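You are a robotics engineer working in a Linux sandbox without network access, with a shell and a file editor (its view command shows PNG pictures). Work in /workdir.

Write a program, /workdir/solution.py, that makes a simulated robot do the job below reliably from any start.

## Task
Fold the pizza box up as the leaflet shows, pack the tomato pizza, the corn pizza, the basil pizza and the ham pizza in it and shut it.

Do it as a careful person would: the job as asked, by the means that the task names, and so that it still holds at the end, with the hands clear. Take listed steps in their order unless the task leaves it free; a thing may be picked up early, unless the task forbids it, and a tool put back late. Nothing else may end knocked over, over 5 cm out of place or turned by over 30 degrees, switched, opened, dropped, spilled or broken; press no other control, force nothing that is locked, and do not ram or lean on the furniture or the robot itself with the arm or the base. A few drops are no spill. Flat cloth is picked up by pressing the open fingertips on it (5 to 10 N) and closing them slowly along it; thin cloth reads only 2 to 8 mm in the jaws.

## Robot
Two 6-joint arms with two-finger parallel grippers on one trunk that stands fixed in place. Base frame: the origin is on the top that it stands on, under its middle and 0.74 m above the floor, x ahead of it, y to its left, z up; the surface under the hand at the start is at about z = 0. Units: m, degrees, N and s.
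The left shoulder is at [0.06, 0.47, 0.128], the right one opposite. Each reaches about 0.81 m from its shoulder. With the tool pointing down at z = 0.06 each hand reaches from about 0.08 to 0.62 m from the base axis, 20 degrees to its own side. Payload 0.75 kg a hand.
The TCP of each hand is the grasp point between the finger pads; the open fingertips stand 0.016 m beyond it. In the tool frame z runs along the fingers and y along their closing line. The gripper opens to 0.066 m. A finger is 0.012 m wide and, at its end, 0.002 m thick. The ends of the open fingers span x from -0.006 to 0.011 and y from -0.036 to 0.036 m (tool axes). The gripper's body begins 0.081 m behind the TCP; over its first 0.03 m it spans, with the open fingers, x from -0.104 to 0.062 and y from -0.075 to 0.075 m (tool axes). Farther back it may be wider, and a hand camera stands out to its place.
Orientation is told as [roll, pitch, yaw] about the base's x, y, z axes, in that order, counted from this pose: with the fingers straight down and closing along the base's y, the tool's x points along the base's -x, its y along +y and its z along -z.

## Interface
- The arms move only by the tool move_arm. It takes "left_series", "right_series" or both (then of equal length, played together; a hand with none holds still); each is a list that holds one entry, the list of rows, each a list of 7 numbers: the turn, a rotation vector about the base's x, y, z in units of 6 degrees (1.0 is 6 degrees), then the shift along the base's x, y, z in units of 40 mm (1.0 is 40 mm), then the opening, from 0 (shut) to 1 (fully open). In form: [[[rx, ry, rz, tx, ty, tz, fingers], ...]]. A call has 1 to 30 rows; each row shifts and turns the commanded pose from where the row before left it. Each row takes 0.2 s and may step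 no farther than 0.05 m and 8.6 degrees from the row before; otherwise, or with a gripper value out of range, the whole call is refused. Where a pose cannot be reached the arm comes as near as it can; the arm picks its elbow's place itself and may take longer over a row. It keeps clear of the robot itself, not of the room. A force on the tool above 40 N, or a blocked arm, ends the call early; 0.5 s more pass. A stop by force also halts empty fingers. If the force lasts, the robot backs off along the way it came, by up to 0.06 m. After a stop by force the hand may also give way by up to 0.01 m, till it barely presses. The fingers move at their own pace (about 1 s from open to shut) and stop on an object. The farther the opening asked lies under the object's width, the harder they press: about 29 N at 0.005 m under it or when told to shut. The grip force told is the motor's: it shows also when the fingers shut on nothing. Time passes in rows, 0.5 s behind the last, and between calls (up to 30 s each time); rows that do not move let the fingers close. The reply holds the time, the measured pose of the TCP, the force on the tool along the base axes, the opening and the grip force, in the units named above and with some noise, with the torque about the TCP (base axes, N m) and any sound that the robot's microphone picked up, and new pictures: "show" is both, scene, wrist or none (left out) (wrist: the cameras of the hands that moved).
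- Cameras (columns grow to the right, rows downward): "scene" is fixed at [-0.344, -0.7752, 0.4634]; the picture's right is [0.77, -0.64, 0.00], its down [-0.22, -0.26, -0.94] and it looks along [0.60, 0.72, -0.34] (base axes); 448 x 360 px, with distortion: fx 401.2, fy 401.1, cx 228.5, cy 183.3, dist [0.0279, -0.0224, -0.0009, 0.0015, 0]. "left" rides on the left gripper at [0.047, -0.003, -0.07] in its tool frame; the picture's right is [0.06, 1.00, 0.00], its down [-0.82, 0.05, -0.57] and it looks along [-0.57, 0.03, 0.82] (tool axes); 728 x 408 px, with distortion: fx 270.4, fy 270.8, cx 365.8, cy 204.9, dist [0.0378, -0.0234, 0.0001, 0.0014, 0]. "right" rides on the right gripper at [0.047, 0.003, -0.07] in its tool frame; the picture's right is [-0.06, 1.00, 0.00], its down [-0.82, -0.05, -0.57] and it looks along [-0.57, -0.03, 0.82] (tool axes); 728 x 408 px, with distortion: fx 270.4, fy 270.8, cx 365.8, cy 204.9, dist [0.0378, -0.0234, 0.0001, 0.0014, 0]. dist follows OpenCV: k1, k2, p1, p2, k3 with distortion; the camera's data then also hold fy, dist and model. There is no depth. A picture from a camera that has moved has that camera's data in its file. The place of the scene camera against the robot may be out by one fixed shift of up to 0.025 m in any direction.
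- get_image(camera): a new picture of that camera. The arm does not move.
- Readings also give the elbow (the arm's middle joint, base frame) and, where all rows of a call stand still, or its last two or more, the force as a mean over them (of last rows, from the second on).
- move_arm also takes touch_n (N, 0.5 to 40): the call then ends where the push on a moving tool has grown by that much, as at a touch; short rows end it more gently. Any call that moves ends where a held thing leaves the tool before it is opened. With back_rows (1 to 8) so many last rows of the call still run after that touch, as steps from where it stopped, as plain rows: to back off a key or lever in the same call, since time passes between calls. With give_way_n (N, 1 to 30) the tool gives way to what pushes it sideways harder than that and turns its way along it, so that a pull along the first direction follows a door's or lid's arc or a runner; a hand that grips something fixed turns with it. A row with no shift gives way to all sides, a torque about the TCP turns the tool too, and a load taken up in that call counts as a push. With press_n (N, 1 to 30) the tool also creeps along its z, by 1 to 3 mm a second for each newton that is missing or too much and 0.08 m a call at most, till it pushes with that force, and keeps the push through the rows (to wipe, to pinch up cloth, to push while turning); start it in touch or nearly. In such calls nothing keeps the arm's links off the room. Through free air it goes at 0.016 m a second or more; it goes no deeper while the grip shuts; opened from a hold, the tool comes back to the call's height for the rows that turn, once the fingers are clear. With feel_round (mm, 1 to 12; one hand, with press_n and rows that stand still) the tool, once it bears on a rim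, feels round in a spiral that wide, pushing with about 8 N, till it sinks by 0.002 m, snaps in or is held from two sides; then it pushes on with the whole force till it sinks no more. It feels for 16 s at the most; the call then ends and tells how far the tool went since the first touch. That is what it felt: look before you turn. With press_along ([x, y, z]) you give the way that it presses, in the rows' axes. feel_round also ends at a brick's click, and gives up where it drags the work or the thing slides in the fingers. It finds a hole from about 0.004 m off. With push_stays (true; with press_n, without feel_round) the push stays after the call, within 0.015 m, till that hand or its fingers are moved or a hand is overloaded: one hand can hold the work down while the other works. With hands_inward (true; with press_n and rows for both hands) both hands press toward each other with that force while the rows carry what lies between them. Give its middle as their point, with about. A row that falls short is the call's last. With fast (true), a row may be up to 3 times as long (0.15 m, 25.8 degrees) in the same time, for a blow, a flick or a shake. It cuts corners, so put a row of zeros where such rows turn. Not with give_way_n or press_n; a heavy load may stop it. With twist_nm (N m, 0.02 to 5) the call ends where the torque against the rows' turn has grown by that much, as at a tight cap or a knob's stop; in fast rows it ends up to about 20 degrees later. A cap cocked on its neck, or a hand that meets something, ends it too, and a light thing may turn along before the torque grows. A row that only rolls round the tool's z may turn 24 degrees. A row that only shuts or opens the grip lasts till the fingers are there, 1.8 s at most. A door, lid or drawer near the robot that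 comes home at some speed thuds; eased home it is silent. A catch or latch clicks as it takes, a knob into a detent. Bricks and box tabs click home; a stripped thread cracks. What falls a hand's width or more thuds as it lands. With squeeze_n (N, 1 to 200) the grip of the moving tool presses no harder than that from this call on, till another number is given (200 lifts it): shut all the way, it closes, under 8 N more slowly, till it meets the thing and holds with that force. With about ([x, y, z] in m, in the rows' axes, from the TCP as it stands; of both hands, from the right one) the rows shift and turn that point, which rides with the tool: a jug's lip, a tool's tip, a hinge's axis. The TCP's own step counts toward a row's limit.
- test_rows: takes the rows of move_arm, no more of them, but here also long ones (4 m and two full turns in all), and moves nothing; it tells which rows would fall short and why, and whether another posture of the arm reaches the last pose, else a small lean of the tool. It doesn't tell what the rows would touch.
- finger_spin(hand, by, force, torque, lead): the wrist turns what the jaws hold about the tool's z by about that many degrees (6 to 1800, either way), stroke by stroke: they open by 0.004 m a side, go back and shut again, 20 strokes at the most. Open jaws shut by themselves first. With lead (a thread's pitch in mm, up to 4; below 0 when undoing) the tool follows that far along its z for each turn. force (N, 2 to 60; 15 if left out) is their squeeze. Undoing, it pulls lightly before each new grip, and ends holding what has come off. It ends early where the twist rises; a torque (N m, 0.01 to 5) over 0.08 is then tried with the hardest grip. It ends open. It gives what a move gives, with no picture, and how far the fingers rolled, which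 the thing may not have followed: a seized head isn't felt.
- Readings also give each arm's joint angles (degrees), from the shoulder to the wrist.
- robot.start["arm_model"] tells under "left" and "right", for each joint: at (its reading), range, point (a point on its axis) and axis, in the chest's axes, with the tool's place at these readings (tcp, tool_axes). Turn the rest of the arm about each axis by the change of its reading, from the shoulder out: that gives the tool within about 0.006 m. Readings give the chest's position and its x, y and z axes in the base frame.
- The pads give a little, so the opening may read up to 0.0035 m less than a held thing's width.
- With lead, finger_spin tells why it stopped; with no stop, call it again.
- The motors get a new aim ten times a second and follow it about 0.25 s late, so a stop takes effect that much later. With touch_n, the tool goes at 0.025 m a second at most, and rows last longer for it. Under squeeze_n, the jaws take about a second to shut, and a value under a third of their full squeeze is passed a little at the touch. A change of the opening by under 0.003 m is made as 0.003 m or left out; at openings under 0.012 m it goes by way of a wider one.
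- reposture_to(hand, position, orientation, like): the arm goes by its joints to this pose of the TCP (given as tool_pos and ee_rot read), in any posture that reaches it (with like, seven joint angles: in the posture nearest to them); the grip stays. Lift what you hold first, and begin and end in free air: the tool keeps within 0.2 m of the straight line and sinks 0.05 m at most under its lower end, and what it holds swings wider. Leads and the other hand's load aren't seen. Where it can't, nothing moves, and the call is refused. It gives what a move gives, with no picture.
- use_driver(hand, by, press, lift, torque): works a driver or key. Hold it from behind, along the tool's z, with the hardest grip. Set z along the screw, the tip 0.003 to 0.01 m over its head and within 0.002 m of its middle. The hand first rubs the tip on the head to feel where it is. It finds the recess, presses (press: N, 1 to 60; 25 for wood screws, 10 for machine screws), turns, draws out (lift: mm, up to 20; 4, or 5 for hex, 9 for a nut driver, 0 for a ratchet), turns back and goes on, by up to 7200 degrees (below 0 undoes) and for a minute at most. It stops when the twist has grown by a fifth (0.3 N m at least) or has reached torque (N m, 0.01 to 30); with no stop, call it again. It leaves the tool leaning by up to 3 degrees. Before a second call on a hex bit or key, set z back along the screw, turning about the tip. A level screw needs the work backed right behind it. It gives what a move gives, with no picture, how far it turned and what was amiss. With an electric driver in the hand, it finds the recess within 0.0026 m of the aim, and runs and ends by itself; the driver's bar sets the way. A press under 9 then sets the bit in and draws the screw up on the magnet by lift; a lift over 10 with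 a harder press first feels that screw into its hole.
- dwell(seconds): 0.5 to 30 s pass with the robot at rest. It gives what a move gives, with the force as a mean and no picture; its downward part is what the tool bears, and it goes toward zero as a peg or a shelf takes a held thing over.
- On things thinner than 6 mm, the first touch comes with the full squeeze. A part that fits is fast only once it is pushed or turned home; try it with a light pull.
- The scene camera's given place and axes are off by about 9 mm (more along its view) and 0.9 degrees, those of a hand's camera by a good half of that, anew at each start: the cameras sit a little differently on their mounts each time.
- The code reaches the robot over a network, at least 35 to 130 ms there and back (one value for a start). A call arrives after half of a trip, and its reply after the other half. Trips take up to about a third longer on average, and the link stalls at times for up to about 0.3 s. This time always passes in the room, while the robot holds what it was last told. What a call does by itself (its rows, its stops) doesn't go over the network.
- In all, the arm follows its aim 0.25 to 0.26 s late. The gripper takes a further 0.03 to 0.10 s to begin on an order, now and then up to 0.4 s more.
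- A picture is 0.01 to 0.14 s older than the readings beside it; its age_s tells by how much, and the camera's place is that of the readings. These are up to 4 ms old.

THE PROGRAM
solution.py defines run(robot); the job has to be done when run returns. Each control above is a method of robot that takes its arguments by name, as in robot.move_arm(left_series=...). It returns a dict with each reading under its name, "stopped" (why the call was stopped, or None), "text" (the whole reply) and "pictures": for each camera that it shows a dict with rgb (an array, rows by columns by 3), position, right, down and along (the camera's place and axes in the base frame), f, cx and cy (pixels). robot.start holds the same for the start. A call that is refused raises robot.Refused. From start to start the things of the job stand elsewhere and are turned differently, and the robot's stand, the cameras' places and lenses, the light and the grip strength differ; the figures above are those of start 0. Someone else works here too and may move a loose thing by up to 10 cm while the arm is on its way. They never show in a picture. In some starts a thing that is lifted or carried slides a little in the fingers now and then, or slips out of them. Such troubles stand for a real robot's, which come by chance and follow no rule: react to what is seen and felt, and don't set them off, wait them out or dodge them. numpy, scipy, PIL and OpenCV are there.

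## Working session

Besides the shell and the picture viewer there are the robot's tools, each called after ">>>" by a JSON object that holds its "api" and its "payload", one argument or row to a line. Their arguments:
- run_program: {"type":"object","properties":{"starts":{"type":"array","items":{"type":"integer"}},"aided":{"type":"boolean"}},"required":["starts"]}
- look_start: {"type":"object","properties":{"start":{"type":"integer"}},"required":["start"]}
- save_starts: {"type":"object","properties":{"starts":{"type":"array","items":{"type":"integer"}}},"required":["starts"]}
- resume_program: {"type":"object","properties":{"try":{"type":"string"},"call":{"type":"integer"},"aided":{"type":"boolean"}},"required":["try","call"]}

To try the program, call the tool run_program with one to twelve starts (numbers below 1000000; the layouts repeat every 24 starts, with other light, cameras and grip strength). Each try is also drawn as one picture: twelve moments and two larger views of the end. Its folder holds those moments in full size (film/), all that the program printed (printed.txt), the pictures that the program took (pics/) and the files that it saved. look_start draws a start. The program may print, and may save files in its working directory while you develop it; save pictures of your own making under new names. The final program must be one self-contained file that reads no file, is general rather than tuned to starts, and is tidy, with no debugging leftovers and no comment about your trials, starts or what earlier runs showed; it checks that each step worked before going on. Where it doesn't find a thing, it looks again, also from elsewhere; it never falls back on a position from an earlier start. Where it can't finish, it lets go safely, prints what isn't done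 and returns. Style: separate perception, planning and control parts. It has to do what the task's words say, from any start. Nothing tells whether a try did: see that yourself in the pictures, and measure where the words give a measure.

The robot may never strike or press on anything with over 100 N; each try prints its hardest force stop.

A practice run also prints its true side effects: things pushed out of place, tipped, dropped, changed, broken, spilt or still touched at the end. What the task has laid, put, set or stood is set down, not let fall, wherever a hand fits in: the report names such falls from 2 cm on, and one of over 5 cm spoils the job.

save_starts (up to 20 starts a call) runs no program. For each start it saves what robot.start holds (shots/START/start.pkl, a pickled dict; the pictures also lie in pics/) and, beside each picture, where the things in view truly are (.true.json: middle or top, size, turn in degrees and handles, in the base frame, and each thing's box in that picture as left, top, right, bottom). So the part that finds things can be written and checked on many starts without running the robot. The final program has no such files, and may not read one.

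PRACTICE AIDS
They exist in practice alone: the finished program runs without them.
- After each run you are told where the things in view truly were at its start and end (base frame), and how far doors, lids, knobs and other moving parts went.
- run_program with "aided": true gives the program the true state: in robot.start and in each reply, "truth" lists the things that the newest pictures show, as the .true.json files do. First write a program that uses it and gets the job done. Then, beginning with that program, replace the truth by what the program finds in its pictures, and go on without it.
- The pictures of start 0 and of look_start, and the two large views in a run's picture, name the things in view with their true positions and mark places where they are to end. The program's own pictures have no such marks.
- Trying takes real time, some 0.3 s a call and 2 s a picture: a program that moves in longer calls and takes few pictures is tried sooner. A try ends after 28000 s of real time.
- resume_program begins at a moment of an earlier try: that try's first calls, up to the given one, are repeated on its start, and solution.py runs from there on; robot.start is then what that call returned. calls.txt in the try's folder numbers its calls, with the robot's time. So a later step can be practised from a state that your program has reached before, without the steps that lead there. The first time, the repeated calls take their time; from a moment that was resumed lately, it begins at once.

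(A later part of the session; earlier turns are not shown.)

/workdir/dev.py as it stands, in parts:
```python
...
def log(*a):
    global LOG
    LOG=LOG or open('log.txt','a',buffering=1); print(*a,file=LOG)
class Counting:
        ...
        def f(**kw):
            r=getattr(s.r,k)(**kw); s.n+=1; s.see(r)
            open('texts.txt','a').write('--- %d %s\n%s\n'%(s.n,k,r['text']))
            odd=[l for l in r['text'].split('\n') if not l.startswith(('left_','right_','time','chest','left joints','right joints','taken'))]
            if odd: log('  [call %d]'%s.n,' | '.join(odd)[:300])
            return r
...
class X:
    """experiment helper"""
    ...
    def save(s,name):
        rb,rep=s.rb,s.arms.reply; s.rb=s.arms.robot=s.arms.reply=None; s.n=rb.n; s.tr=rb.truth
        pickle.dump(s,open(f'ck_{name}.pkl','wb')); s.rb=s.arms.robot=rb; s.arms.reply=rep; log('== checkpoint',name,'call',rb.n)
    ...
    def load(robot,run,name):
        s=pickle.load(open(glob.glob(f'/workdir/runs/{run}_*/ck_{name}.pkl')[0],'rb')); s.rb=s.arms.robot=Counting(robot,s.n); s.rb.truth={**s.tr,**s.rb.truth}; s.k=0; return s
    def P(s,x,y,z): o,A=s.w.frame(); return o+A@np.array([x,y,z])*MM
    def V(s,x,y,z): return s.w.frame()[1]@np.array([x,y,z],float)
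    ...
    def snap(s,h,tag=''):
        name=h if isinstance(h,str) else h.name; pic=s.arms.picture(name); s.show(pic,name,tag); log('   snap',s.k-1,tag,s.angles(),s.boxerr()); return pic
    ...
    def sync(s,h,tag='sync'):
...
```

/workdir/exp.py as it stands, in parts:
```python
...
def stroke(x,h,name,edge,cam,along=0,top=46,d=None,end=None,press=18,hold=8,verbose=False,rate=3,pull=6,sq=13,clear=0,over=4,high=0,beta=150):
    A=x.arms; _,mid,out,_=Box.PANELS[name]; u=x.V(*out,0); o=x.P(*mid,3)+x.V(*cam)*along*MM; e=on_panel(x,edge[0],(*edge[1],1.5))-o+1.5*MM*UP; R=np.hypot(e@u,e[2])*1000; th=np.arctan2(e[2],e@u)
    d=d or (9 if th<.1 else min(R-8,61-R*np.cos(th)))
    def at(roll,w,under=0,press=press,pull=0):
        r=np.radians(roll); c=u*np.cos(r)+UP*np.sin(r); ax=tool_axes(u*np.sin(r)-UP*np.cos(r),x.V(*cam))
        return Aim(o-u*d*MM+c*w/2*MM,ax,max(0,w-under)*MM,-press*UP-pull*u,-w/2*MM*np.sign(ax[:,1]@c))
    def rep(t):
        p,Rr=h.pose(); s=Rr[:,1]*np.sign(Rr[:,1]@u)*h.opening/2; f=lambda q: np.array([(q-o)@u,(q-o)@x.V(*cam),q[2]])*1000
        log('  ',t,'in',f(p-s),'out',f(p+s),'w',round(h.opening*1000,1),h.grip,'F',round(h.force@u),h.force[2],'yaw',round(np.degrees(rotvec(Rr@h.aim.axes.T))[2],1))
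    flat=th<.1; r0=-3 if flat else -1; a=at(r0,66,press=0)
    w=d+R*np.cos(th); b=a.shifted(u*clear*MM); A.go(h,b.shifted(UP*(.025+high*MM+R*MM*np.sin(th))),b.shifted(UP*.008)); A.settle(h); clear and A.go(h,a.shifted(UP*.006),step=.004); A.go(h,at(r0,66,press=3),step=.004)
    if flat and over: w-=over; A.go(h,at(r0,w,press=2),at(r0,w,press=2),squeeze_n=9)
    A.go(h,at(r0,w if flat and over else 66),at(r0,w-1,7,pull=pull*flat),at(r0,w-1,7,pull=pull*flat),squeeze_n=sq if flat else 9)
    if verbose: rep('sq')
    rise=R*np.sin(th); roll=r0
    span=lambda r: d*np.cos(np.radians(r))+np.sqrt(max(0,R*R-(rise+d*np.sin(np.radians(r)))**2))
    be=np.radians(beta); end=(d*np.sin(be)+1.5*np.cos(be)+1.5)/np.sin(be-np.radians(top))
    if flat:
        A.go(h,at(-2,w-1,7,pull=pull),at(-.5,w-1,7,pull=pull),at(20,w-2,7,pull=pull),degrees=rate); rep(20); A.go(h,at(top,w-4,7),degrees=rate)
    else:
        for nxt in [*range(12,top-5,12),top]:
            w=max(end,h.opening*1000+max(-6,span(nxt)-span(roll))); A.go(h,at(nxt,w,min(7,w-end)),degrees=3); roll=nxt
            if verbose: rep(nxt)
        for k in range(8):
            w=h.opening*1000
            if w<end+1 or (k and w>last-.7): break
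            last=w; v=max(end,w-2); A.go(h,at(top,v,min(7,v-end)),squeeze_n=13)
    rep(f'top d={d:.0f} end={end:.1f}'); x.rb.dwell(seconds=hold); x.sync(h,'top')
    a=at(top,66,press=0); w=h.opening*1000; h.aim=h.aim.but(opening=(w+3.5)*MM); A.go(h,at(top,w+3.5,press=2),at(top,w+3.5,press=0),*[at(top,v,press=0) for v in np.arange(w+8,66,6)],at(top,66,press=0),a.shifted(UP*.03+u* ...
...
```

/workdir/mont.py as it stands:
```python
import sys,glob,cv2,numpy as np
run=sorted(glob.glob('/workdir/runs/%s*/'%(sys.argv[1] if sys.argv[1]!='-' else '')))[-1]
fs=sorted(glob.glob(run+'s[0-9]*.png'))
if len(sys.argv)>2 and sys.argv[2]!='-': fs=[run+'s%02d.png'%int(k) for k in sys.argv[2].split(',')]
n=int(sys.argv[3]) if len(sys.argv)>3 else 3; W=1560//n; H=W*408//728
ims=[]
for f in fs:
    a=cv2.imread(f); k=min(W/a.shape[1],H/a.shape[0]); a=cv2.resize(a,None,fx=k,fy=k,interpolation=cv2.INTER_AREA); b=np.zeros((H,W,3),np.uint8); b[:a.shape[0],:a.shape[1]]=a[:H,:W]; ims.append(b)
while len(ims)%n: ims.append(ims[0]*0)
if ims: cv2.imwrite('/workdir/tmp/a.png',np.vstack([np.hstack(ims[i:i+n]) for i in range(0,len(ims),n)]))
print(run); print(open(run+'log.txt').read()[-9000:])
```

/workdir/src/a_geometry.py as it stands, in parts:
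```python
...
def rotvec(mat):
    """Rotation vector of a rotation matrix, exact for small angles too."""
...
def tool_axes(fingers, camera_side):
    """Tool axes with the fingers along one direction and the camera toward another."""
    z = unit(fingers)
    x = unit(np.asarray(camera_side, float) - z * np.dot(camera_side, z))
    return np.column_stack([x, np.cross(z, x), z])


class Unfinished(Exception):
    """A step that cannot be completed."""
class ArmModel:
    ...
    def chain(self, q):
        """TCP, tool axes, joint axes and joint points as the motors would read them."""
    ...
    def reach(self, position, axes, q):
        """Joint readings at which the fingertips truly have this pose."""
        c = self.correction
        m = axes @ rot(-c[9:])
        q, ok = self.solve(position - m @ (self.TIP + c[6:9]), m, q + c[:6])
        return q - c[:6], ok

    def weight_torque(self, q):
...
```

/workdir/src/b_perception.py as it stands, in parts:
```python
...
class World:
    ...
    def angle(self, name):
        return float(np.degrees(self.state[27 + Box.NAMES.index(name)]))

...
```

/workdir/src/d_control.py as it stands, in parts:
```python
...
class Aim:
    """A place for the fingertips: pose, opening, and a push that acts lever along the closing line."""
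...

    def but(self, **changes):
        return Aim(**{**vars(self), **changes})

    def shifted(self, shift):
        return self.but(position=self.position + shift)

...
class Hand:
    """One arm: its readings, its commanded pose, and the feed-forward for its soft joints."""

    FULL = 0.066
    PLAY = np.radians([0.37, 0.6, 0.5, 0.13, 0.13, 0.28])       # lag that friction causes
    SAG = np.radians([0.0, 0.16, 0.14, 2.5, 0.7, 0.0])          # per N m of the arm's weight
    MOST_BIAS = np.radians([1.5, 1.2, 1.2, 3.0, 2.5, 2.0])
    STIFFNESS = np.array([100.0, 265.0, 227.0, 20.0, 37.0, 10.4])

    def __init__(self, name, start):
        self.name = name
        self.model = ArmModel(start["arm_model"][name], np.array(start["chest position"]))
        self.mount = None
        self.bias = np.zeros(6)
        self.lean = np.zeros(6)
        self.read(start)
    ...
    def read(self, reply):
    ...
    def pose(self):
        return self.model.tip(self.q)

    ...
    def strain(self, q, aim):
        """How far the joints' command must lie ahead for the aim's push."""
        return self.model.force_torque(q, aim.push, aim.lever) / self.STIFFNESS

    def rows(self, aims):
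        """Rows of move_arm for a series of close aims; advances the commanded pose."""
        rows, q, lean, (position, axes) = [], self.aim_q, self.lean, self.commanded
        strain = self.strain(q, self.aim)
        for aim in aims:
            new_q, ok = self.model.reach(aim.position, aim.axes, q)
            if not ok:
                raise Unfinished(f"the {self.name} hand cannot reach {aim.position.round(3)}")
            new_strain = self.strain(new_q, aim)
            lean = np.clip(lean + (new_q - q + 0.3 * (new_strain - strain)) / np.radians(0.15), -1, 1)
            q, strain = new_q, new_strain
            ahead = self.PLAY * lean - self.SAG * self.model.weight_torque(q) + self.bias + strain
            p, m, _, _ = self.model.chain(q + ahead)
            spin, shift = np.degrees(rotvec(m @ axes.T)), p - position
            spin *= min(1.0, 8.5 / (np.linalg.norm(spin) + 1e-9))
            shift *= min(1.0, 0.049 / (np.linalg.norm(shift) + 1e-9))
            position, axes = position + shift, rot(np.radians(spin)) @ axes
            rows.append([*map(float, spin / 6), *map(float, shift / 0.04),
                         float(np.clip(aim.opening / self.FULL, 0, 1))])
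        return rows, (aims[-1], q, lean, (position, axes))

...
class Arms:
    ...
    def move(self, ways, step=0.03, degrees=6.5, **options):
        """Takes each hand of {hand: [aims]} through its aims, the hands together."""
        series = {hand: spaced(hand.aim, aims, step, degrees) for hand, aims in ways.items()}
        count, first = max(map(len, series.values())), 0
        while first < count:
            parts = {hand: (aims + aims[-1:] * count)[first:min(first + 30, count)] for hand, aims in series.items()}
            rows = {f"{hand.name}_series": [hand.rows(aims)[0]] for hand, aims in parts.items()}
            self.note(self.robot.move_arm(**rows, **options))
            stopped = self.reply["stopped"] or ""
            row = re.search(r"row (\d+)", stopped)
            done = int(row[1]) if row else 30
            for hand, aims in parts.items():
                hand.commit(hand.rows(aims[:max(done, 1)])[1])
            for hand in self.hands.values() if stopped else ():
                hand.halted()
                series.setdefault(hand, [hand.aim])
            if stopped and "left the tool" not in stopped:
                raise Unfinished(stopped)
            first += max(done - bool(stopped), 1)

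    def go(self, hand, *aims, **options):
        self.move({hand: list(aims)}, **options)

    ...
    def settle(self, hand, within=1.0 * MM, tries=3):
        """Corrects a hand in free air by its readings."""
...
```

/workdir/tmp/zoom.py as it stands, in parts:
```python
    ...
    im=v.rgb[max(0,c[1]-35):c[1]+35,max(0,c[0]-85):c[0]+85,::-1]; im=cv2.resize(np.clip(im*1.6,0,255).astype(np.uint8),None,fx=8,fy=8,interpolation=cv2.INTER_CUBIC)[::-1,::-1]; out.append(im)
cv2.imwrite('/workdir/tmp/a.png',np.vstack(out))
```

```bash
cd /workdir; cat > tmp/id.py <<'E'
import sys; sys.path.insert(0,'/workdir')
from dev import *
m,D=pickle.load(open('runs/062_start0/id.pkl','rb'))
np.set_printoptions(precision=2)
for d in D:
    p,R,ax,pt=m.chain(d['q']); J=np.r_[np.cross(ax,p-pt).T,ax.T]; d['T']=J.T@np.r_[d['F'],d['M']]; d['E']=d['qc']-d['q']; d['G']=m.weight_torque(d['q'])
    if d['tag'][0]=='far' and d['tag'][1] in (3,44) or d['tag'][2]=='roll': print(d['tag'],'F',d['F'].round(0),'M',d['M'],'E',np.degrees(d['E']),'T',d['T'],'z',round((d['tip'][0]-d['aim'].position)[2]*1000,1))
E=np.array([d['E'] for d in D]);T=np.array([d['T'] for d in D]);G=np.array([d['G'] for d in D])
for j in range(6):
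    A=np.c_[T[:,j],G[:,j],np.ones(len(T))]; c,*_=np.linalg.lstsq(A,E[:,j],rcond=None); print(j,'kp',-1/c[0],'sag',np.degrees(c[1]),'off',np.degrees(c[2]),'res deg',np.degrees((A@c-E[:,j]).std()),np.degrees(E[:,j].std()))
E
python3 tmp/id.py
```

```text
('far', 3, 'air', 40) F [ 0. -1. -0.] M [0.   0.   0.02] E [-0.28  0.12 -0.26 -0.16 -0.14  0.53] T [ 0.08 -0.02 -0.22  0.06 -0.13  0.02] z -0.7
('far', 3, 'air', 30) F [ 0. -1.  1.] M [-0.01  0.02  0.03] E [-0.14  0.06 -0.24 -0.15 -0.1   0.65] T [ 0.16 -0.44 -0.57  0.12 -0.14  0.03] z -0.9
('far', 3, 'air', 20) F [0. 0. 0.] M [ 0.    0.02 -0.04] E [-0.09 -0.11 -0.08 -0.14 -0.09  0.58] T [-0.07 -0.11 -0.1  -0.07  0.   -0.04] z -1.1
('far', 3, 'air', 10) F [1. 0. 2.] M [ 0.05  0.04 -0.02] E [-0.14 -0.16 -0.13 -0.12  0.01  0.3 ] T [-0.24 -0.42 -0.43 -0.16 -0.01 -0.02] z -1.5
('far', 3, 'air', 20) F [-1.  1. -2.] M [0.   0.01 0.  ] E [-0.08 -1.3  -0.84 -0.04  0.2  -0.01] T [-0.16  0.71  1.02 -0.05  0.31 -0.  ] z -0.1
('far', 3, 'air', 30) F [-1.  1. -1.] M [ 0.   -0.03  0.02] E [-0.11 -1.05 -1.04  0.13  0.21 -0.44] T [0.05 0.42 0.67 0.05 0.19 0.02] z 0.4
('far', 3, 'air', 20) F [ 1. -1.  0.] M [-0.02  0.03  0.02] E [-0.12  0.22 -0.27 -0.05 -0.24 -0.02] T [-0.16 -0.25 -0.6  -0.05 -0.24  0.02] z -0.2
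('far', 3, 'air', 10) F [1. 0. 2.] M [0.   0.04 0.02] E [-0.11  0.39 -0.55 -0.13 -0.11  0.44] T [-0.28 -0.56 -0.68 -0.11 -0.13  0.02] z -0.4
('far', 3, 'air', 2) F [ 0.  0. -0.] M [ 0.03  0.04 -0.05] E [-0.1   0.11 -0.21 -0.13 -0.17  0.44] T [ 0.03  0.1   0.07 -0.04  0.03 -0.05] z -0.4
('far', 3, 'press', 2) F [-1.  1.  8.] M [-0.01  0.16 -0.08] E [-0.09  0.31 -0.16 -0.13 -0.23  0.46] T [ 0.09 -2.36 -1.45 -0.01  0.23 -0.08] z -0.2
('far', 3, 'press', 5) F [-1.  0. 10.] M [ 0.05  0.27 -0.1 ] E [-0.09  0.49  0.   -0.14 -0.29  0.47] T [ 0.38 -2.81 -1.75  0.13  0.34 -0.11] z -0.2
('far', 3, 'press', 8) F [-2.  3. 17.] M [ 0.03  0.34 -0.07] E [-0.09  0.66  0.15 -0.14 -0.33  0.48] T [-0.03 -4.55 -2.16 -0.01  0.9  -0.08] z -0.3
('far', 3, 'press', 11) F [-0.  2. 21.] M [ 0.11  0.49 -0.07] E [-0.08  0.84  0.32 -0.15 -0.39  0.5 ] T [-0.24 -5.69 -3.52 -0.11  0.71 -0.09] z -0.3
('far', 3, 'press', 14) F [-1.  3. 24.] M [ 0.07  0.5  -0.07] E [-0.09  1.03  0.46 -0.15 -0.45  0.39] T [-0.33 -6.39 -3.74 -0.14  0.87 -0.08] z -0.3
('far', 3, 'press', 17) F [-2.  1. 25.] M [ 0.13  0.55 -0.1 ] E [-0.09  1.2   0.61 -0.16 -0.49  0.4 ] T [ 0.18 -6.85 -4.26  0.05  0.81 -0.12] z -0.4
('far', 3, 'press', 14) F [-1.  0. 18.] M [ 0.    0.32 -0.04] E [-0.11  0.82  0.29 -0.15 -0.43  0.37] T [ 0.19 -4.98 -3.4   0.11  0.3  -0.05] z -0.3
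('far', 3, 'press', 11) F [-1.  0. 15.] M [ 0.02  0.4  -0.07] E [-0.09  0.4  -0.   -0.14 -0.36  0.37] T [ 0.23 -4.09 -2.67  0.14  0.4  -0.08] z -0.3
('far', 3, 'press', 8) F [-1.  1. 11.] M [ 0.01  0.28 -0.07] E [-0.08 -0.   -0.29 -0.14 -0.32  0.27] T [ 0.04 -2.96 -1.55  0.03  0.52 -0.08] z -0.2
('far', 3, 'press', 5) F [-2.  2.  4.] M [-0.05  0.13  0.01] E [-0.08 -0.4  -0.6  -0.13 -0.26  0.26] T [ 0.07 -1.02  0.1   0.14  0.55  0.01] z -0.1
('far', 3, 'press', 2) F [-1.  1.  1.] M [0.01 0.09 0.02] E [-0.08 -0.9  -0.77  0.18 -0.03  0.13] T [ 0.05 -0.14  0.39  0.1   0.35  0.02] z -0.0
('far', 3, 'press', 0) F [-0.  0. -1.] M [0.04 0.04 0.03] E [-0.03 -1.11 -0.64  0.08 -0.1   0.15] T [-0.05  0.55  0.63  0.03  0.19  0.03] z 1.3
('far', 44, 'air', 40) F [-1. -1.  0.] M [ 0.01  0.01 -0.04] E [ 0.05 -0.29  0.15 -0.62  0.22  0.41] T [ 0.41 -0.09 -0.36 -0.07 -0.25 -0.04] z -0.3
('far', 44, 'air', 30) F [-1. -0.  1.] M [ 0.01 -0.02 -0.03] E [ 0.01 -0.17 -0.1  -0.31  0.13  0.04] T [ 0.28 -0.29 -0.32 -0.1  -0.04 -0.03] z -1.6
('far', 44, 'air', 20) F [-1. -1.  3.] M [0.05 0.   0.01] E [ 0.05  0.03  0.06 -0.68  0.22  0.71] T [ 0.43 -0.67 -0.74 -0.2   0.01 -0.03] z -0.8
('far', 44, 'air', 10) F [-1. -0.  1.] M [0.03 0.01 0.04] E [ 0.04  0.05  0.23 -0.85  0.14  0.96] T [ 0.15 -0.27 -0.25 -0.03  0.03  0.01] z -0.2
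('far', 44, 'air', 20) F [-1. -0. -2.] M [-0.04  0.04 -0.03] E [ 0.05 -1.06 -0.88  0.17  0.64 -0.49] T [ 0.33  0.38  0.26  0.18 -0.35  0.01] z 0.5
('far', 44, 'air', 30) F [ 1.  0. -2.] M [-0.01  0.01 -0.03] E [ 0.05 -0.99 -0.93  0.22  0.61 -0.51] T [-0.34  0.44  0.41  0.06  0.01 -0.01] z 0.9
('far', 44, 'air', 20) F [ 0. -0.  1.] M [ 0.03 -0.01  0.01] E [ 0.05 -0.12  0.   -0.18 -0.04  0.08] T [ 0.   -0.23 -0.3  -0.12  0.08 -0.01] z -0.5
('far', 44, 'air', 10) F [ 0. -1.  1.] M [ 0.01 -0.04  0.01] E [ 0.01 -0.33 -0.03 -0.06 -0.06 -0.26] T [ 0.04 -0.33 -0.51 -0.19  0.07 -0.  ] z -1.5
('far', 44, 'air', 2) F [-0. -0.  2.] M [0.   0.01 0.01] E [ 0.05 -0.15  0.06 -0.49 -0.02  0.41] T [ 0.09 -0.55 -0.46 -0.14  0.15  0.01] z -1.0
('far', 44, 'press', 2) F [-2.  1. 10.] M [ 0.11  0.1  -0.03] E [-0.03  0.26  0.16 -0.24 -0.47  0.64] T [ 0.2  -2.26 -1.06 -0.42  0.94 -0.1 ] z 0.4
('far', 44, 'press', 5) F [ 0.  0. 11.] M [ 0.1   0.02 -0.02] E [-0.05  0.39  0.21  0.7  -0.85  0.4 ] T [-0.05 -2.81 -2.09 -0.84  1.17 -0.08] z -0.0
('far', 44, 'press', 8) F [ 5.  0. 13.] M [-0.01 -0.12 -0.02] E [ 0.2   0.6   0.55  0.62 -1.06  0.71] T [-1.14 -3.63 -3.09 -1.4   1.91 -0.01] z -0.6
('far', 44, 'press', 11) F [ 1.  2. 20.] M [ 0.2   0.   -0.09] E [ 0.25  0.8   0.67  1.16 -1.42  0.57] T [-0.41 -4.8  -3.07 -1.4   2.29 -0.2 ] z -0.8
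('far', 44, 'press', 14) F [ 2.  1. 24.] M [ 0.25 -0.01 -0.02] E [ 0.29  0.99  0.8   1.68 -1.79  0.43] T [-0.67 -5.79 -3.99 -1.73  2.79 -0.19] z -1.1
('far', 44, 'press', 17) F [ 4.  1. 27.] M [ 0.2  -0.02 -0.16] E [ 0.4   1.16  0.91  2.35 -2.06  0.29] T [-0.95 -6.72 -5.01 -2.26  3.16 -0.25] z -1.4
('far', 44, 'press', 14) F [ 3.  1. 22.] M [ 0.14 -0.08  0.  ] E [ 0.6   0.98  0.62  1.42 -1.25  0.38] T [-0.89 -5.61 -4.06 -1.73  2.71 -0.1 ] z -1.2
('far', 44, 'press', 11) F [ 3.  1. 17.] M [ 0.04  0.09 -0.03] E [ 0.59  0.58  0.41  0.7  -0.81  0.39] T [-0.73 -4.28 -3.1  -1.27  1.95 -0.05] z -0.9
('far', 44, 'press', 8) F [ 3.  1. 11.] M [0.05 0.02 0.05] E [ 0.59  0.37  0.04  0.16 -0.26  0.46] T [-0.84 -2.69 -1.96 -0.82  1.46  0.  ] z -0.5
('far', 44, 'press', 5) F [1. 1. 5.] M [ 0.03  0.01 -0.02] E [ 0.37 -0.07 -0.24 -0.19 -0.21  0.07] T [-0.49 -1.09 -0.5  -0.31  0.76 -0.03] z 0.3
('far', 44, 'press', 2) F [-1.  1.  0.] M [-0.02  0.05  0.03] E [ 0.2  -0.51 -0.51 -0.29  0.17 -0.11] T [-0.02  0.09  0.49  0.23  0.03  0.04] z 0.8
('far', 44, 'press', 0) F [-0.  1.  0.] M [-0.04  0.06 -0.01] E [ 0.19 -0.67 -0.68 -0.14  0.2  -0.07] T [-0.06 -0.03  0.21  0.1   0.03  0.02] z 2.5
('far', 3, 'roll', 10) F [-1.  1. 18.] M [ 0.08  0.37 -0.06] E [-0.1   0.58  0.5  -0.29 -0.54  0.49] T [-0.02 -4.85 -3.04 -0.02  0.54 -0.07] z -0.5
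('far', 8, 'roll', 10) F [ 2. -1.  8.] M [ 0.07  0.16 -0.06] E [ 0.78 -0.33  0.26 -0.52 -0.02  0.97] T [-0.08 -2.36 -2.56 -0.23 -0.41 -0.07] z -0.3
('far', 14, 'roll', 10) F [1. 0. 9.] M [0.03 0.19 0.03] E [ 0.67 -0.39  0.46 -0.28 -0.25  0.68] T [-0.37 -2.65 -2.23 -0.3  -0.05  0.02] z -0.3
('far', 20, 'roll', 10) F [ 2. -1.  8.] M [0.1  0.14 0.05] E [ 0.7  -0.3   0.57 -0.25 -0.39  0.7 ] T [-0.21 -2.44 -2.46 -0.41 -0.15  0.01] z 0.1
('far', 26, 'roll', 10) F [1. 0. 9.] M [0.05 0.12 0.01] E [ 0.67 -0.29  0.64 -0.42 -0.65  0.83] T [-0.24 -2.6  -2.23 -0.52  0.17 -0.01] z -0.2
('far', 32, 'roll', 10) F [-4.  5. 18.] M [ 0.12  0.27 -0.06] E [ 0.66  0.57  0.72 -0.6  -0.59  1.35] T [ 0.06 -4.3  -1.64 -0.45  1.26 -0.12] z -0.4
('far', 38, 'roll', 10) F [-6.  7. 26.] M [0.21 0.39 0.  ] E [ 0.54  1.04  0.49  0.05 -0.71  0.91] T [-0.15 -5.86 -1.78 -0.58  2.4  -0.13] z -0.5
('far', 44, 'roll', 10) F [-5.  6. 24.] M [0.2  0.29 0.01] E [ 0.63  1.24  0.39  0.09 -0.79  1.21] T [-0.2  -5.13 -1.39 -0.57  2.61 -0.13] z -0.6
('near', 3, 'roll', 10) F [ 1.  4. 19.] M [ 0.12 -0.43  0.07] E [ 0.54  0.67  0.45  0.4  -0.26  0.12] T [-0.56 -4.02 -2.58 -0.5   0.75  0.09] z -0.6
('near', 8, 'roll', 10) F [-3.  6. 17.] M [ 0.07 -0.34  0.05] E [ 0.08  0.43 -0.34 -0.01 -0.27  0.31] T [ 0.24 -3.18 -0.66  0.06  1.53  0.07] z -0.5
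('near', 14, 'roll', 10) F [-3.  3. 13.] M [ 0.08 -0.22  0.07] E [-0.16  0.57 -0.45  0.01 -0.33 -0.02] T [ 0.35 -2.47 -0.59  0.29  1.26  0.09] z -0.3
('near', 20, 'roll', 10) F [-5.  4. 15.] M [ 0.11 -0.25  0.  ] E [-0.3   0.5  -0.46  0.01 -0.49 -0.08] T [ 0.66 -2.79 -0.04  0.38  1.96  0.05] z -0.5
('near', 26, 'roll', 10) F [-4.  5. 16.] M [ 0.1  -0.19  0.06] E [-0.37  0.37 -0.36 -0.1  -0.75 -0.41] T [ 0.37 -3.01 -0.06  0.38  2.18  0.1 ] z -0.6
('near', 32, 'roll', 10) F [-3.  6. 19.] M [ 0.17 -0.17  0.12] E [-0.37  0.41 -0.44 -0.27 -0.99 -0.56] T [ 0.06 -3.51  0.16  0.3   2.78  0.2 ] z -0.5
('near', 38, 'roll', 10) F [-4.  4. 18.] M [ 0.12 -0.11  0.01] E [-0.31  0.57 -0.63 -0.47 -0.97 -0.24] T [ 0.61 -3.23  0.46  0.58  2.93  0.08] z -0.6
('near', 44, 'roll', 10) F [-4.  5. 22.] M [ 0.17 -0.1   0.07] E [-0.42  0.5  -0.54 -0.36 -1.25 -0.35] T [ 0.34 -4.02  0.45  0.66  3.6   0.17] z -0.7
0 kp 135.31762964300745 sag 0.0 off 0.07060955439892581 res deg 0.20267055717380017 0.24488566135134918
1 kp 240.20733591114896 sag -0.2054385707159146 off 0.26339428529703224 res deg 0.3288450580308791 0.6227179798286439
2 kp 221.28922991380438 sag -0.25238343380196887 off 0.3087481269975648 res deg 0.28395659864023665 0.4832936649434635
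3 kp 54.500166367385624 sag -1.5494262367959304 off -0.0653433819394864 res deg 0.2713458092340395 0.6012018948609311
4 kp 111.26198149509216 sag -0.4243056380320604 off -0.04237186959660071 res deg 0.2567397525798567 0.5484412434749842
5 kp 21.407686663600728 sag -3.102608988434006 off 0.11801810074077208 res deg 0.3128334251916557 0.4095516279073411
```

```bash
cd /workdir; cat > tmp/id.py <<'E'
import sys; sys.path.insert(0,'/workdir')
from dev import *
m,D=pickle.load(open('runs/062_start0/id.pkl','rb'))
np.set_printoptions(precision=2)
for i,d in enumerate(D):
    p,R,ax,pt=m.chain(d['q']); J=np.r_[np.cross(ax,p-pt).T,ax.T]; d['T']=J.T@np.r_[d['F'],d['M']]; d['E']=d['qc']-d['q']; d['G']=m.weight_torque(d['q']); d['dq']=d['q']-D[i-1]['q']
import matplotlib; matplotlib.use('Agg'); import matplotlib.pyplot as P
fig,ax=P.subplots(2,6,figsize=(18,7))
for j in range(6):
    for kind,c in (('press','r'),('roll','g')):
        S=[d for d in D if d['tag'][2]==kind]
        ax[0,j].plot([-d['T'][j] for d in S],[np.degrees(d['E'][j]) for d in S],c+'.')
    S=[d for d in D if d['tag'][2]=='air']
    ax[1,j].scatter([np.clip(np.degrees(d['dq'][j]),-2,2) for d in S],[np.degrees(d['E'][j]) for d in S],c=[d['G'][j] for d in S])
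    S=[d for d in D if d['tag'][2]=='press' and d['F'][2]>4]; T=np.array([d['T'][j] for d in S]); E=np.array([d['E'][j] for d in S]); G=np.array([d['G'][j] for d in S])
    A=np.c_[T,G] if j else T[:,None]; c,*_=np.linalg.lstsq(A,E,rcond=None); print(j,'kp',-1/c[0],'sag',np.degrees(c[1:]),'res',np.degrees((A@c-E).std()),'G',G.min(),G.max())
    S=[d for d in D if d['tag'][2]=='air']; E=np.array([d['E'][j] for d in S]); G=np.array([d['G'][j] for d in S]); s=np.clip(np.degrees([d['dq'][j] for d in S])/.2,-1,1)
    A=np.c_[s,G]; c,*_=np.linalg.lstsq(A,E,rcond=None); print('    air play',np.degrees(c),'res',np.degrees((A@c-E).std()))
P.tight_layout(); P.savefig('tmp/a.png',dpi=85)
E
python3 tmp/id.py
```

```text
Traceback (most recent call last):
  File "/workdir/tmp/id.py", line 7, in <module>
    import matplotlib; matplotlib.use('Agg'); import matplotlib.pyplot as P
    ^^^^^^^^^^^^^^^^^
ModuleNotFoundError: No module named 'matplotlib'
```

```bash
cd /workdir; cat > tmp/plot.py <<'E'
import numpy as np,cv2
def plot(sets,title='',W=260,H=300):
    """sets: [(xs,ys,colour)]"""
    im=np.full((H,W,3),255,np.uint8); X=np.concatenate([np.array(s[0],float) for s in sets]); Y=np.concatenate([np.array(s[1],float) for s in sets])
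    x0,x1,y0,y1=X.min(),X.max()+1e-9,Y.min(),Y.max()+1e-9; f=lambda x,y:(int(10+(W-20)*(x-x0)/(x1-x0)),int(H-20-(H-40)*(y-y0)/(y1-y0)))
    cv2.line(im,f(x0,0),f(x1,0),(200,200,200)); cv2.line(im,f(0,y0),f(0,y1),(200,200,200))
    for xs,ys,c in sets:
        for x,y in zip(xs,ys): cv2.circle(im,f(x,y),2,c,-1)
    cv2.putText(im,f'{title} y {y0:.2f}..{y1:.2f}',(3,12),0,.42,(0,0,0)); cv2.putText(im,f'x {x0:.2f}..{x1:.2f}',(3,H-4),0,.42,(0,0,0)); cv2.rectangle(im,(0,0),(W-1,H-1),(0,0,0)); return im
E
python3 - <<'E'
s=open('/workdir/tmp/id.py').read()
s=s.replace("import matplotlib; matplotlib.use('Agg'); import matplotlib.pyplot as P\nfig,ax=P.subplots(2,6,figsize=(18,7))","from plot import plot\nR1=[];R2=[]")
a=s.index("    for kind,c in"); b=s.index("    S=[d for d in D if d['tag'][2]=='press' and")
s=s[:a]+"""    R1.append(plot([([-d['T'][j] for d in D if d['tag'][2]==k],[np.degrees(d['E'][j]) for d in D if d['tag'][2]==k],c) for k,c in (('press',(0,0,255)),('roll',(0,160,0)))],'E~T q%d'%(j+1)))
    S=[d for d in D if d['tag'][2]=='air']; R2.append(plot([([np.clip(np.degrees(d['dq'][j]),-2,2) for d in S],[np.degrees(d['E'][j]) for d in S],(255,0,0))],'air E~dq'))
"""+s[b:]
s=s.replace("P.tight_layout(); P.savefig('tmp/a.png',dpi=85)","cv2.imwrite('tmp/a.png',np.vstack([np.hstack(R1),np.hstack(R2)]))")
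open('/workdir/tmp/id.py','w').write(s)
E
python3 tmp/id.py
```

```text
0 kp 135.71831177076328 sag [] res 0.139940163227114 G 0.0 0.0
    air play [0.06 0.  ] res 0.18063705650095271
1 kp 245.74859463034645 sag [-0.13] res 0.16121111347502684 G 2.9300527739127107 4.315715153074415
    air play [ 0.42 -0.15] res 0.31703647728175727
2 kp 227.78078693134262 sag [-0.14] res 0.1566269453736134 G 1.909839057676707 2.6556625337633766
    air play [ 0.4  -0.14] res 0.24628317371855998
3 kp 49.65018794378973 sag [-1.88] res 0.20852862409041606 G -0.23019415396293672 0.23697665119333872
    air play [ 0.23 -0.84] res 0.16729492267218446
4 kp 102.63995515976083 sag [-0.07] res 0.1835169655115284 G -0.41847464492017716 0.056451736523206744
    air play [ 0.19 -0.6 ] res 0.2049186284815825
5 kp 27.897163633692205 sag [-3.22] res 0.19537370464217532 G -0.04509246880906753 0.04518975612389168
    air play [0.37 1.39] res 0.2877495053021155
```

View /workdir/tmp/a.png

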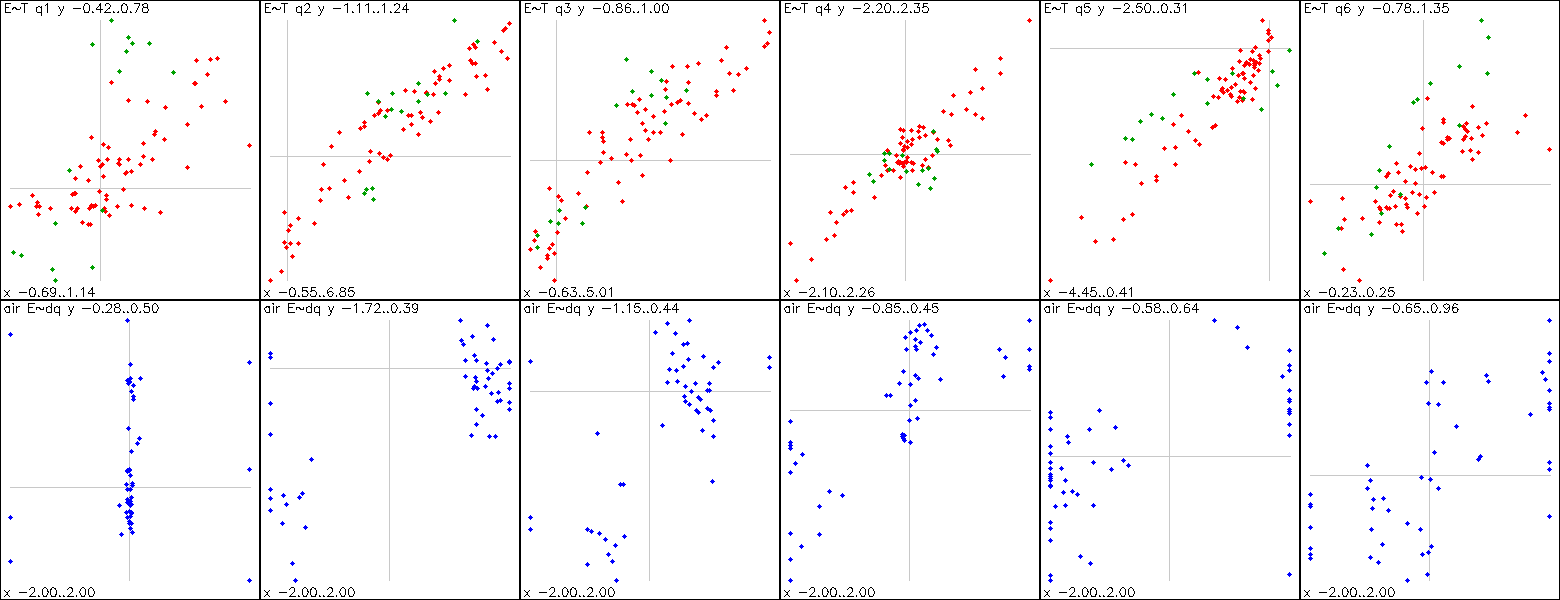

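```bash
cd /workdir; python3 - <<'E'
s=open('src/d_control.py').read()
s=s.replace("[0.37, 0.6, 0.5, 0.13, 0.13, 0.28]","[0.37, 0.55, 0.47, 0.2, 0.17, 0.33]").replace("[0.0, 0.16, 0.14, 2.5, 0.7, 0.0]","[0.0, 0.15, 0.14, 1.0, 0.5, 0.0]").replace("[100.0, 265.0, 227.0, 20.0, 37.0, 10.4]","[135.0, 245.0, 228.0, 50.0, 95.0, 25.0]")
old=s[s.index("    def rows(self, aims):"):s.index("            p, m, _, _ = self.model.chain(q + ahead)")]
new='''    def rows(self, aims):
        """Rows of move_arm for a series of close aims; advances the commanded pose.

        In free air a joint keeps its lag; against something firm it lags only while it turns."""
        rows, q, lean, (position, axes) = [], self.aim_q, self.lean, self.commanded
        for aim in aims:
            new_q, ok = self.model.reach(aim.position, aim.axes, q)
            if not ok:
                raise Unfinished(f"the {self.name} hand cannot reach {aim.position.round(3)}")
            kept = 0.0 if aim.firm else lean
            lean, q = np.clip(kept + (new_q - q) / np.radians(0.15), -1, 1), new_q
            ahead = self.PLAY * lean - self.SAG * self.model.weight_torque(q) + self.bias + self.strain(q, aim)
'''
s=s.replace(old,new)
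s=s.replace('''    def but(self, **changes):
        return Aim(**{**vars(self), **changes})
''','''    @property
    def firm(self):
        return np.linalg.norm(self.push) >= 3

    def but(self, **changes):
        return Aim(**{**vars(self), **changes})
''')
s=s.replace('''        count, first = max(map(len, series.values())), 0
''','''        count, first = max(len(aims) + aims[-1].firm for aims in series.values()), 0
''')
open('src/d_control.py','w').write(s)
E
cat >> exp.py <<'E'
def stroke3(x,h,name,R,cam,along=0,goal=155,P=20,S=11,pull=3,rate=3,d0=14,SB=8,hold=8,clear=0,high=0,r00=-3.6,verbose=True):
    A=x.arms; _,mid,out,_=Box.PANELS[name]; u=x.V(*out,0); v=np.cross(UP,u); v*=np.sign(v@x.V(1,1,0)); o=x.P(*mid,3)+v*along*MM
    th=np.radians(x.w.angle(name)); flat=R*np.sin(th)<4; reach=R*np.cos(th); d=min(d0,62-R) if flat else min(R-8,61-reach); w=d+reach; top=46 if th<.55 else 42
    def at(roll,w,under=0,press=P,pull=0):
        r=np.radians(roll); c=u*np.cos(r)+UP*np.sin(r); ax=tool_axes(u*np.sin(r)-UP*np.cos(r),x.V(*cam))
        return Aim(o-u*d*MM+c*w/2*MM,ax,max(0,w-under)*MM,-press*UP-pull*u,-w/2*MM*np.sign(ax[:,1]@c))
    def rep(t):
        p,Rr=h.pose(); s=Rr[:,1]*np.sign(Rr[:,1]@u)*h.opening/2; f=lambda q: np.array([(q-o)@u,(q-o)@v,q[2]])*1000
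        M=np.array(A.reply[h.name+'_moment'])@np.cross(u,UP)
        log('  ',t,'in',f(p-s),'out',f(p+s),'w',round(h.opening*1000,1),h.grip,'F',round(h.force@u),h.force[2],'lever',round((M-.016*h.force@u)/max(h.force[2],1)*1000),'yaw',round(np.degrees(rotvec(Rr@h.aim.axes.T))[2],1))
    r0=r00 if flat else -1; a=at(r0,66,press=0); b=a.shifted(u*clear*MM)
    A.go(h,b.shifted(UP*(.025+high*MM+R*MM*np.sin(th))),b.shifted(UP*.008)); A.settle(h); clear and A.go(h,a.shifted(UP*.006),step=.004); A.go(h,at(r0,66,press=3),step=.004)
    if flat:
        A.go(h,at(r0,w,press=3),squeeze_n=S); rep('near')
        A.go(h,at(r0,w),at(r0,w,5,pull=pull)); rep('sq')
        A.go(h,at(-1,w,5,pull=pull),degrees=.4); rep(-1)
        for r in (8,20) if verbose else (): A.go(h,at(r,w-r/20,5,pull=pull),degrees=rate); rep(r)
        A.go(h,at(20,w-1,5,pull=pull),at(top,w-4,5),degrees=rate)
    else:
        A.go(h,at(r0,66),at(r0,w-1,5),at(r0,w-1,5),squeeze_n=SB); rep('sq')
        rise=R*np.sin(th); roll=r0; span=lambda r: d*np.cos(np.radians(r))+np.sqrt(max(0,R*R-(rise+d*np.sin(np.radians(r)))**2))
        be=np.radians(goal); end=(d*np.sin(be)+1.5*np.cos(be)+1.5)/np.sin(be-np.radians(top))
        for nxt in [*range(12,top-5,12),top]:
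            w=max(end,h.opening*1000+max(-6,span(nxt)-span(roll))); A.go(h,at(nxt,w,min(5,w-end)),degrees=3); roll=nxt
        rep('rolled')
        for k in range(10):
            w=h.opening*1000
            if w<end+1 or (k and w>last-.7): break
            last=w; t=max(end,w-2); A.go(h,at(top,t,min(5,t-end)),squeeze_n=12)
    rep(f'top d={d:.0f}'+('' if flat else f' end={end:.1f}')); x.rb.dwell(seconds=hold); x.sync(h,'top')
    a=at(top,66,press=0); w=min(62,h.opening*1000); h.aim=h.aim.but(opening=(w+3.5)*MM); A.go(h,at(top,w+3.5,press=3),*[at(top,t,press=0) for t in np.arange(w+8,66,6)],a,a.shifted(UP*.03+u*.004),a.shifted(UP*(.07+high*MM)))
E
cat > solution.py <<'E'
import sys; sys.path.insert(0,'/workdir')
from exp import *
def run(robot):
    x=X.load(robot,'060','lid'); A=x.arms; F,L=x.F,x.L; h=L; ONLY[:]=['back wall','wing','lid']; L.bias*=0
    for n,cam,along,goal in (('far wing',(0,1,0),0,88),('near wing',(0,1,0),0,88)):
        for k in range(3):
            a=x.w.angle(n)
            if a>goal: break
            stroke3(x,L,n,42,cam,along,160); x.sync(L,n)
        x.save(n[:3])
E
```

```text
(no output)
```

>>> {"api": "resume_program", "payload": {
  "try": "060_start0",
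  "call": 403,
  "aided": true
}}

```text
start 0: the program ran to its end; ended at 942 s after 85 calls; force stops 0; side effects: pizza box left dust is still touched; picture: runs/063_start0/film.png
truly, at the start (base frame, m): pizza box middle [0.188, 0.071, 0.002], turned 29.0 degrees; tomato pizza middle [0.112, -0.203, 0.021], turned -85.0 degrees; pizza box inside top [0.187, 0.072, 0.003], turned 29.0 degrees; corn pizza middle [0.115, -0.297, 0.021], turned -2.0 degrees; basil pizza middle [0.219, -0.292, 0.021], turned 94.0 degrees; ham pizza middle [0.215, -0.198, 0.021], turned 179.0 degrees; pizza box right lid wing middle [0.164, 0.322, 0.002], turned to 0.0 degrees (shut 90.0, open 0.0); wooden serving board middle [0.165, -0.247, 0.006], turned -88.0 degrees; pizza box right back ear middle [0.229, 0.227, 0.002], turned to 0.0 degrees (shut 90.0, open 0.0); leaflet middle [0.462, 0.102, 0.133], turned -88.0 degrees
truly, at the end (base frame, m): pizza box middle [0.224, 0.044, 0.046], turned 5.0 degrees; tomato pizza middle [0.112, -0.203, 0.021], turned -85.0 degrees; pizza box inside top [0.224, 0.046, 0.047], turned 5.0 degrees; corn pizza middle [0.115, -0.297, 0.021], turned -2.0 degrees; basil pizza middle [0.219, -0.292, 0.021], turned 94.0 degrees; ham pizza middle [0.215, -0.198, 0.021], turned 179.0 degrees; pizza box left lid wing middle [0.105, 0.265, 0.071], turned to -3.2 degrees (shut 90.0, open 0.0); pizza box lid middle [0.206, 0.27, 0.07], turned to -6.9 degrees (shut 90.0, open 0.0); pizza box lid flap middle [0.2, 0.357, 0.091], turned to 87.5 degrees (shut 90.0, open 0.0); pizza box left back ear middle [0.159, 0.122, 0.088], turned to 88.0 degrees (shut 90.0, open 0.0); pizza box back wall middle [0.215, 0.159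, 0.066], turned to -3.3 degrees (shut 90.0, open 0.0); wooden serving board middle [0.165, -0.247, 0.006], turned -88.0 degrees; pizza box right lid wing middle [0.305, 0.281, 0.076], turned to 26.6 degrees (shut 90.0, open 0.0); pizza box right back ear middle [0.276, 0.132, 0.085], turned to 87.2 degrees (shut 90.0, open 0.0); pizza box left side middle [0.138, 0.033, 0.072], turned to 88.9 degrees (shut 90.0, open 0.0); pizza box wall top middle [0.232, -0.052, 0.079], turned to 83.0 degrees (shut 90.0, open 0.0)
truly, parts that move: pizza box right lid wing turns from 90 (shut) to 0 (open) degrees: 0 at the start, 0 to 54.5 on the way, 26.6 at the end; pizza box right back ear turns from 90 (shut) to 0 (open) degrees: 0 at the start, 0 to 87.6 on the way, 87.2 at the end; pizza box lid flap turns from 90 (shut) to 0 (open) degrees: 88 at the start, 87.5 to 88 on the way, 87.5 at the end; pizza box lid turns from 90 (shut) to 0 (open) degrees: 0.2 at the start, -6.9 to 0.3 on the way, -6.9 at the end; pizza box left lid wing turns from 90 (shut) to 0 (open) degrees: 0.2 at the start, -3.2 to 1.4 on the way, -3.2 at the end; pizza box back wall turns from 90 (shut) to 0 (open) degrees: -0.2 at the start, -3.3 to -0 on the way, -3.3 at the end; pizza box left back ear turns from 90 (shut) to 0 (open) degrees: 88.4 at the start, 88 to 88.4 on the way, 88 at the end; pizza box wall top turns from 90 (shut) to 0 (open) degrees: 83.4 at the start, 83 to 83.4 on the way, 83 at the end
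```

```bash
cd /workdir; python3 mont.py - - | cut -c1-170
```

```text
/workdir/runs/063_start0/
   near in [-10.1  -0.2   2.9] out [46.4 -0.2  0. ] w 56.6 1.8 F 3 3.0 lever 50 yaw 0.0
   sq in [-8.4 -0.2  2.6] out [45.2 -0.2  0.1] w 53.6 8.2 F 7 13.9 lever -2 yaw 0.0
   -1 in [-10.4   0.1   2.6] out [43.2  0.5  1.8] w 53.6 7.5 F 6 16.4 lever -31 yaw 0.4
   8 in [-12.8   0.4   2.7] out [39.5  1.1  9.9] w 52.8 7.2 F 3 18.9 lever -40 yaw 0.8
   20 in [-13.2   0.4   3.1] out [33.7  1.  19.8] w 49.8 0.2 F 1 16.4 lever -21 yaw 0.7
   top d=14 in [-13.8   1.2   2.6] out [18.2  1.8 35.1] w 45.6 0.0 F 0 14.9 lever -6 yaw 0.7
   sync 0 top {'far wing': 5, 'lid flap': 88} box [-1.  -0.   0.5] 0.0 tilt 0
   sync 1 far wing {'far wing': 5, 'lid': -5, 'lid flap': 88, 'back wall': -3} box [-3.  -0.1 53.5] 0.0 tilt 9
   near in [-9.1 -1.   2.8] out [46.8 -0.8 -0.1] w 55.9 0.3 F 3 0.6 lever -14 yaw 0.2
   sq in [-7.5 -0.7  2.4] out [44.9 -0.6 -0.2] w 52.4 3.4 F 3 14.8 lever 0 yaw 0.1
   -1 in [-7.7 -0.8  2.5] out [42.8 -0.5  2.2] w 50.5 0.2 F 6 14.7 lever -29 yaw 0.4
   8 in [-10.4  -0.4   2.7] out [39.3 -0.   9.7] w 50.2 0.0 F 3 14.4 lever -27 yaw 0.5
   20 in [-11.3  -0.2   3.1] out [35.6  0.7 19.9] w 49.8 0.0 F 3 14.3 lever -18 yaw 0.9
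   top d=14 in [-13.2   0.6   2.6] out [18.8  1.2 34.5] w 45.2 0.1 F -4 17.5 lever -7 yaw 0.8
   sync 2 top {'far wing': 7, 'lid flap': 88} box [-14.1   1.5   0.5] 0.0 tilt 0
   sync 3 far wing {'far wing': 7, 'lid flap': 88} box [-2.   0.9  0.5] -1.0 tilt 0
   sq in [-19.    0.7   2.6] out [44.   0.7  2.1] w 63.1 7.5 F 3 14.8 lever -31 yaw 0.0
   rolled in [-15.1   4.2   3.8] out [14.3  4.7 33.5] w 41.8 2.9 F 6 11.2 lever -10 yaw 0.9
   top d=19 end=7.3 in [-15.5   5.4   3.8] out [11.2  6.  31.4] w 38.4 11.0 F 5 21.0 lever -9 yaw 1.3
   sync 4 top {'far wing': 48, 'lid flap': 88} box [-8.  -0.4  0.5] 2.0 tilt 0
   sync 5 far wing {'far wing': 27, 'lid flap': 88, 'near wing': 1} box [-5.  -2.1  0.5] 0.0 tilt 0
== checkpoint far call 447
   near in [-13.6   0.3   3.4] out [42.2 -0.1 -0. ] w 55.9 0.0 F 0 0.9 lever -6 yaw 0.3
   sq in [-10.6   0.3   2.2] out [41.4 -0.5 -0.6] w 52.1 3.4 F 3 12.1 lever 2 yaw 0.9
   -1 in [-10.4   0.4   2.1] out [39.8  0.1  1.5] w 50.2 0.1 F 3 17.2 lever -31 yaw 0.3
   8 in [-10.6   0.2   2.4] out [39.2  0.3  9. ] w 50.2 0.0 F 2 14.2 lever -26 yaw -0.2
   20 in [-10.7   0.1   2.6] out [36.2  0.3 19.3] w 49.8 0.0 F 3 12.3 lever -25 yaw -0.1
   top d=14 in [-11.   -0.4   3.1] out [23.1 -0.4 37.6] w 48.6 0.1 F 1 15.8 lever -7 yaw 0.0
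   sync 6 top {'near wing': 1, 'lid flap': 88, 'far wing': 27} box [-0.   1.   0.5] 0.0 tilt 0
   sync 7 near wing {'near wing': 1, 'lid': -7, 'lid flap': 88, 'back wall': -3, 'far wing': 27} box [ 6.   2.1 60.5] 0.0 tilt 13
   near in [-13.1  -1.5   3.4] out [42.7 -1.3 -0.2] w 55.9 0.0 F 0 1.2 lever 41 yaw -0.3
   sq in [-9.6 -1.2  2. ] out [42.7 -1.5 -0.8] w 52.4 4.1 F 3 16.9 lever 8 yaw 0.4
   -1 in [-9.6 -1.3  2.3] out [40.9 -0.7  1.6] w 50.5 0.1 F 4 14.1 lever -29 yaw -0.6
   8 in [-9.7 -1.3  2.3] out [40.  -0.8  9.1] w 50.2 0.0 F 4 14.2 lever -27 yaw -0.6
   20 in [-9.6 -1.5  2.8] out [37.3 -0.7 19.4] w 49.8 0.1 F 4 12.6 lever -23 yaw -0.9
   top d=14 in [-10.1  -2.1   2.8] out [23.9 -1.7 37.5] w 48.6 0.0 F 3 18.1 lever -7 yaw -0.7
   sync 8 top {'near wing': 1, 'lid flap': 88, 'far wing': 27} box [15.   2.3  0.5] 2.0 tilt 0
   sync 9 near wing {'near wing': 1, 'lid': -7, 'lid flap': 88, 'back wall': -3, 'far wing': 27} box [11.1  6.8 48.5] 1.0 tilt 12
   near in [-14.3  -1.3   2.7] out [43.  -1.4 -0.6] w 57.4 0.1 F 1 2.2 lever 19 yaw 0.1
   sq in [-10.7  -0.8   2.3] out [41.6 -1.2 -0.5] w 52.4 4.6 F 4 16.7 lever -1 yaw 0.4
   -1 in [-10.5  -1.    2.4] out [39.6 -0.9  1.6] w 50.2 0.1 F 3 13.3 lever -29 yaw -0.1
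   8 in [-10.4  -1.    2.4] out [38.9 -0.9  9.1] w 49.8 0.1 F 2 14.6 lever -27 yaw -0.2
   20 in [-10.5  -1.2   2.7] out [36.1 -0.8 19.2] w 49.4 0.0 F 4 12.1 lever -23 yaw -0.4
   top d=14 in [-11.   -1.5   3. ] out [23.2 -1.3 37.6] w 48.6 0.1 F 3 16.0 lever -4 yaw -0.1
   sync 10 top {'lid flap': 88, 'far wing': 27} box [25.9 -1.9  0.5] 1.0 tilt 0
   sync 11 near wing {'near wing': -3, 'lid': -7, 'lid flap': 88, 'back wall': -3, 'far wing': 27} box [ 7.3  5.6 44.5] 2.0 tilt 11
== checkpoint nea call 488
```

```bash
cd /workdir; cat > solution.py <<'E'
import sys; sys.path.insert(0,'/workdir')
from exp import *
def run(robot):
    x=X.load(robot,'063','nea'); A=x.arms; F,L=x.F,x.L; h=L; ONLY[:]=['back wall','wing','lid']
    x.rep(L); A.go(F,x.aim((0,-130,150),(0,1,-.5),(0,0,-1),66)); x.snap(F); x.snap(L); x.snap('scene')
    A.go(L,L.aim.shifted(UP*.08)); x.snap(F); x.snap(L); x.snap('scene')
E
```

```text
(no output)
```

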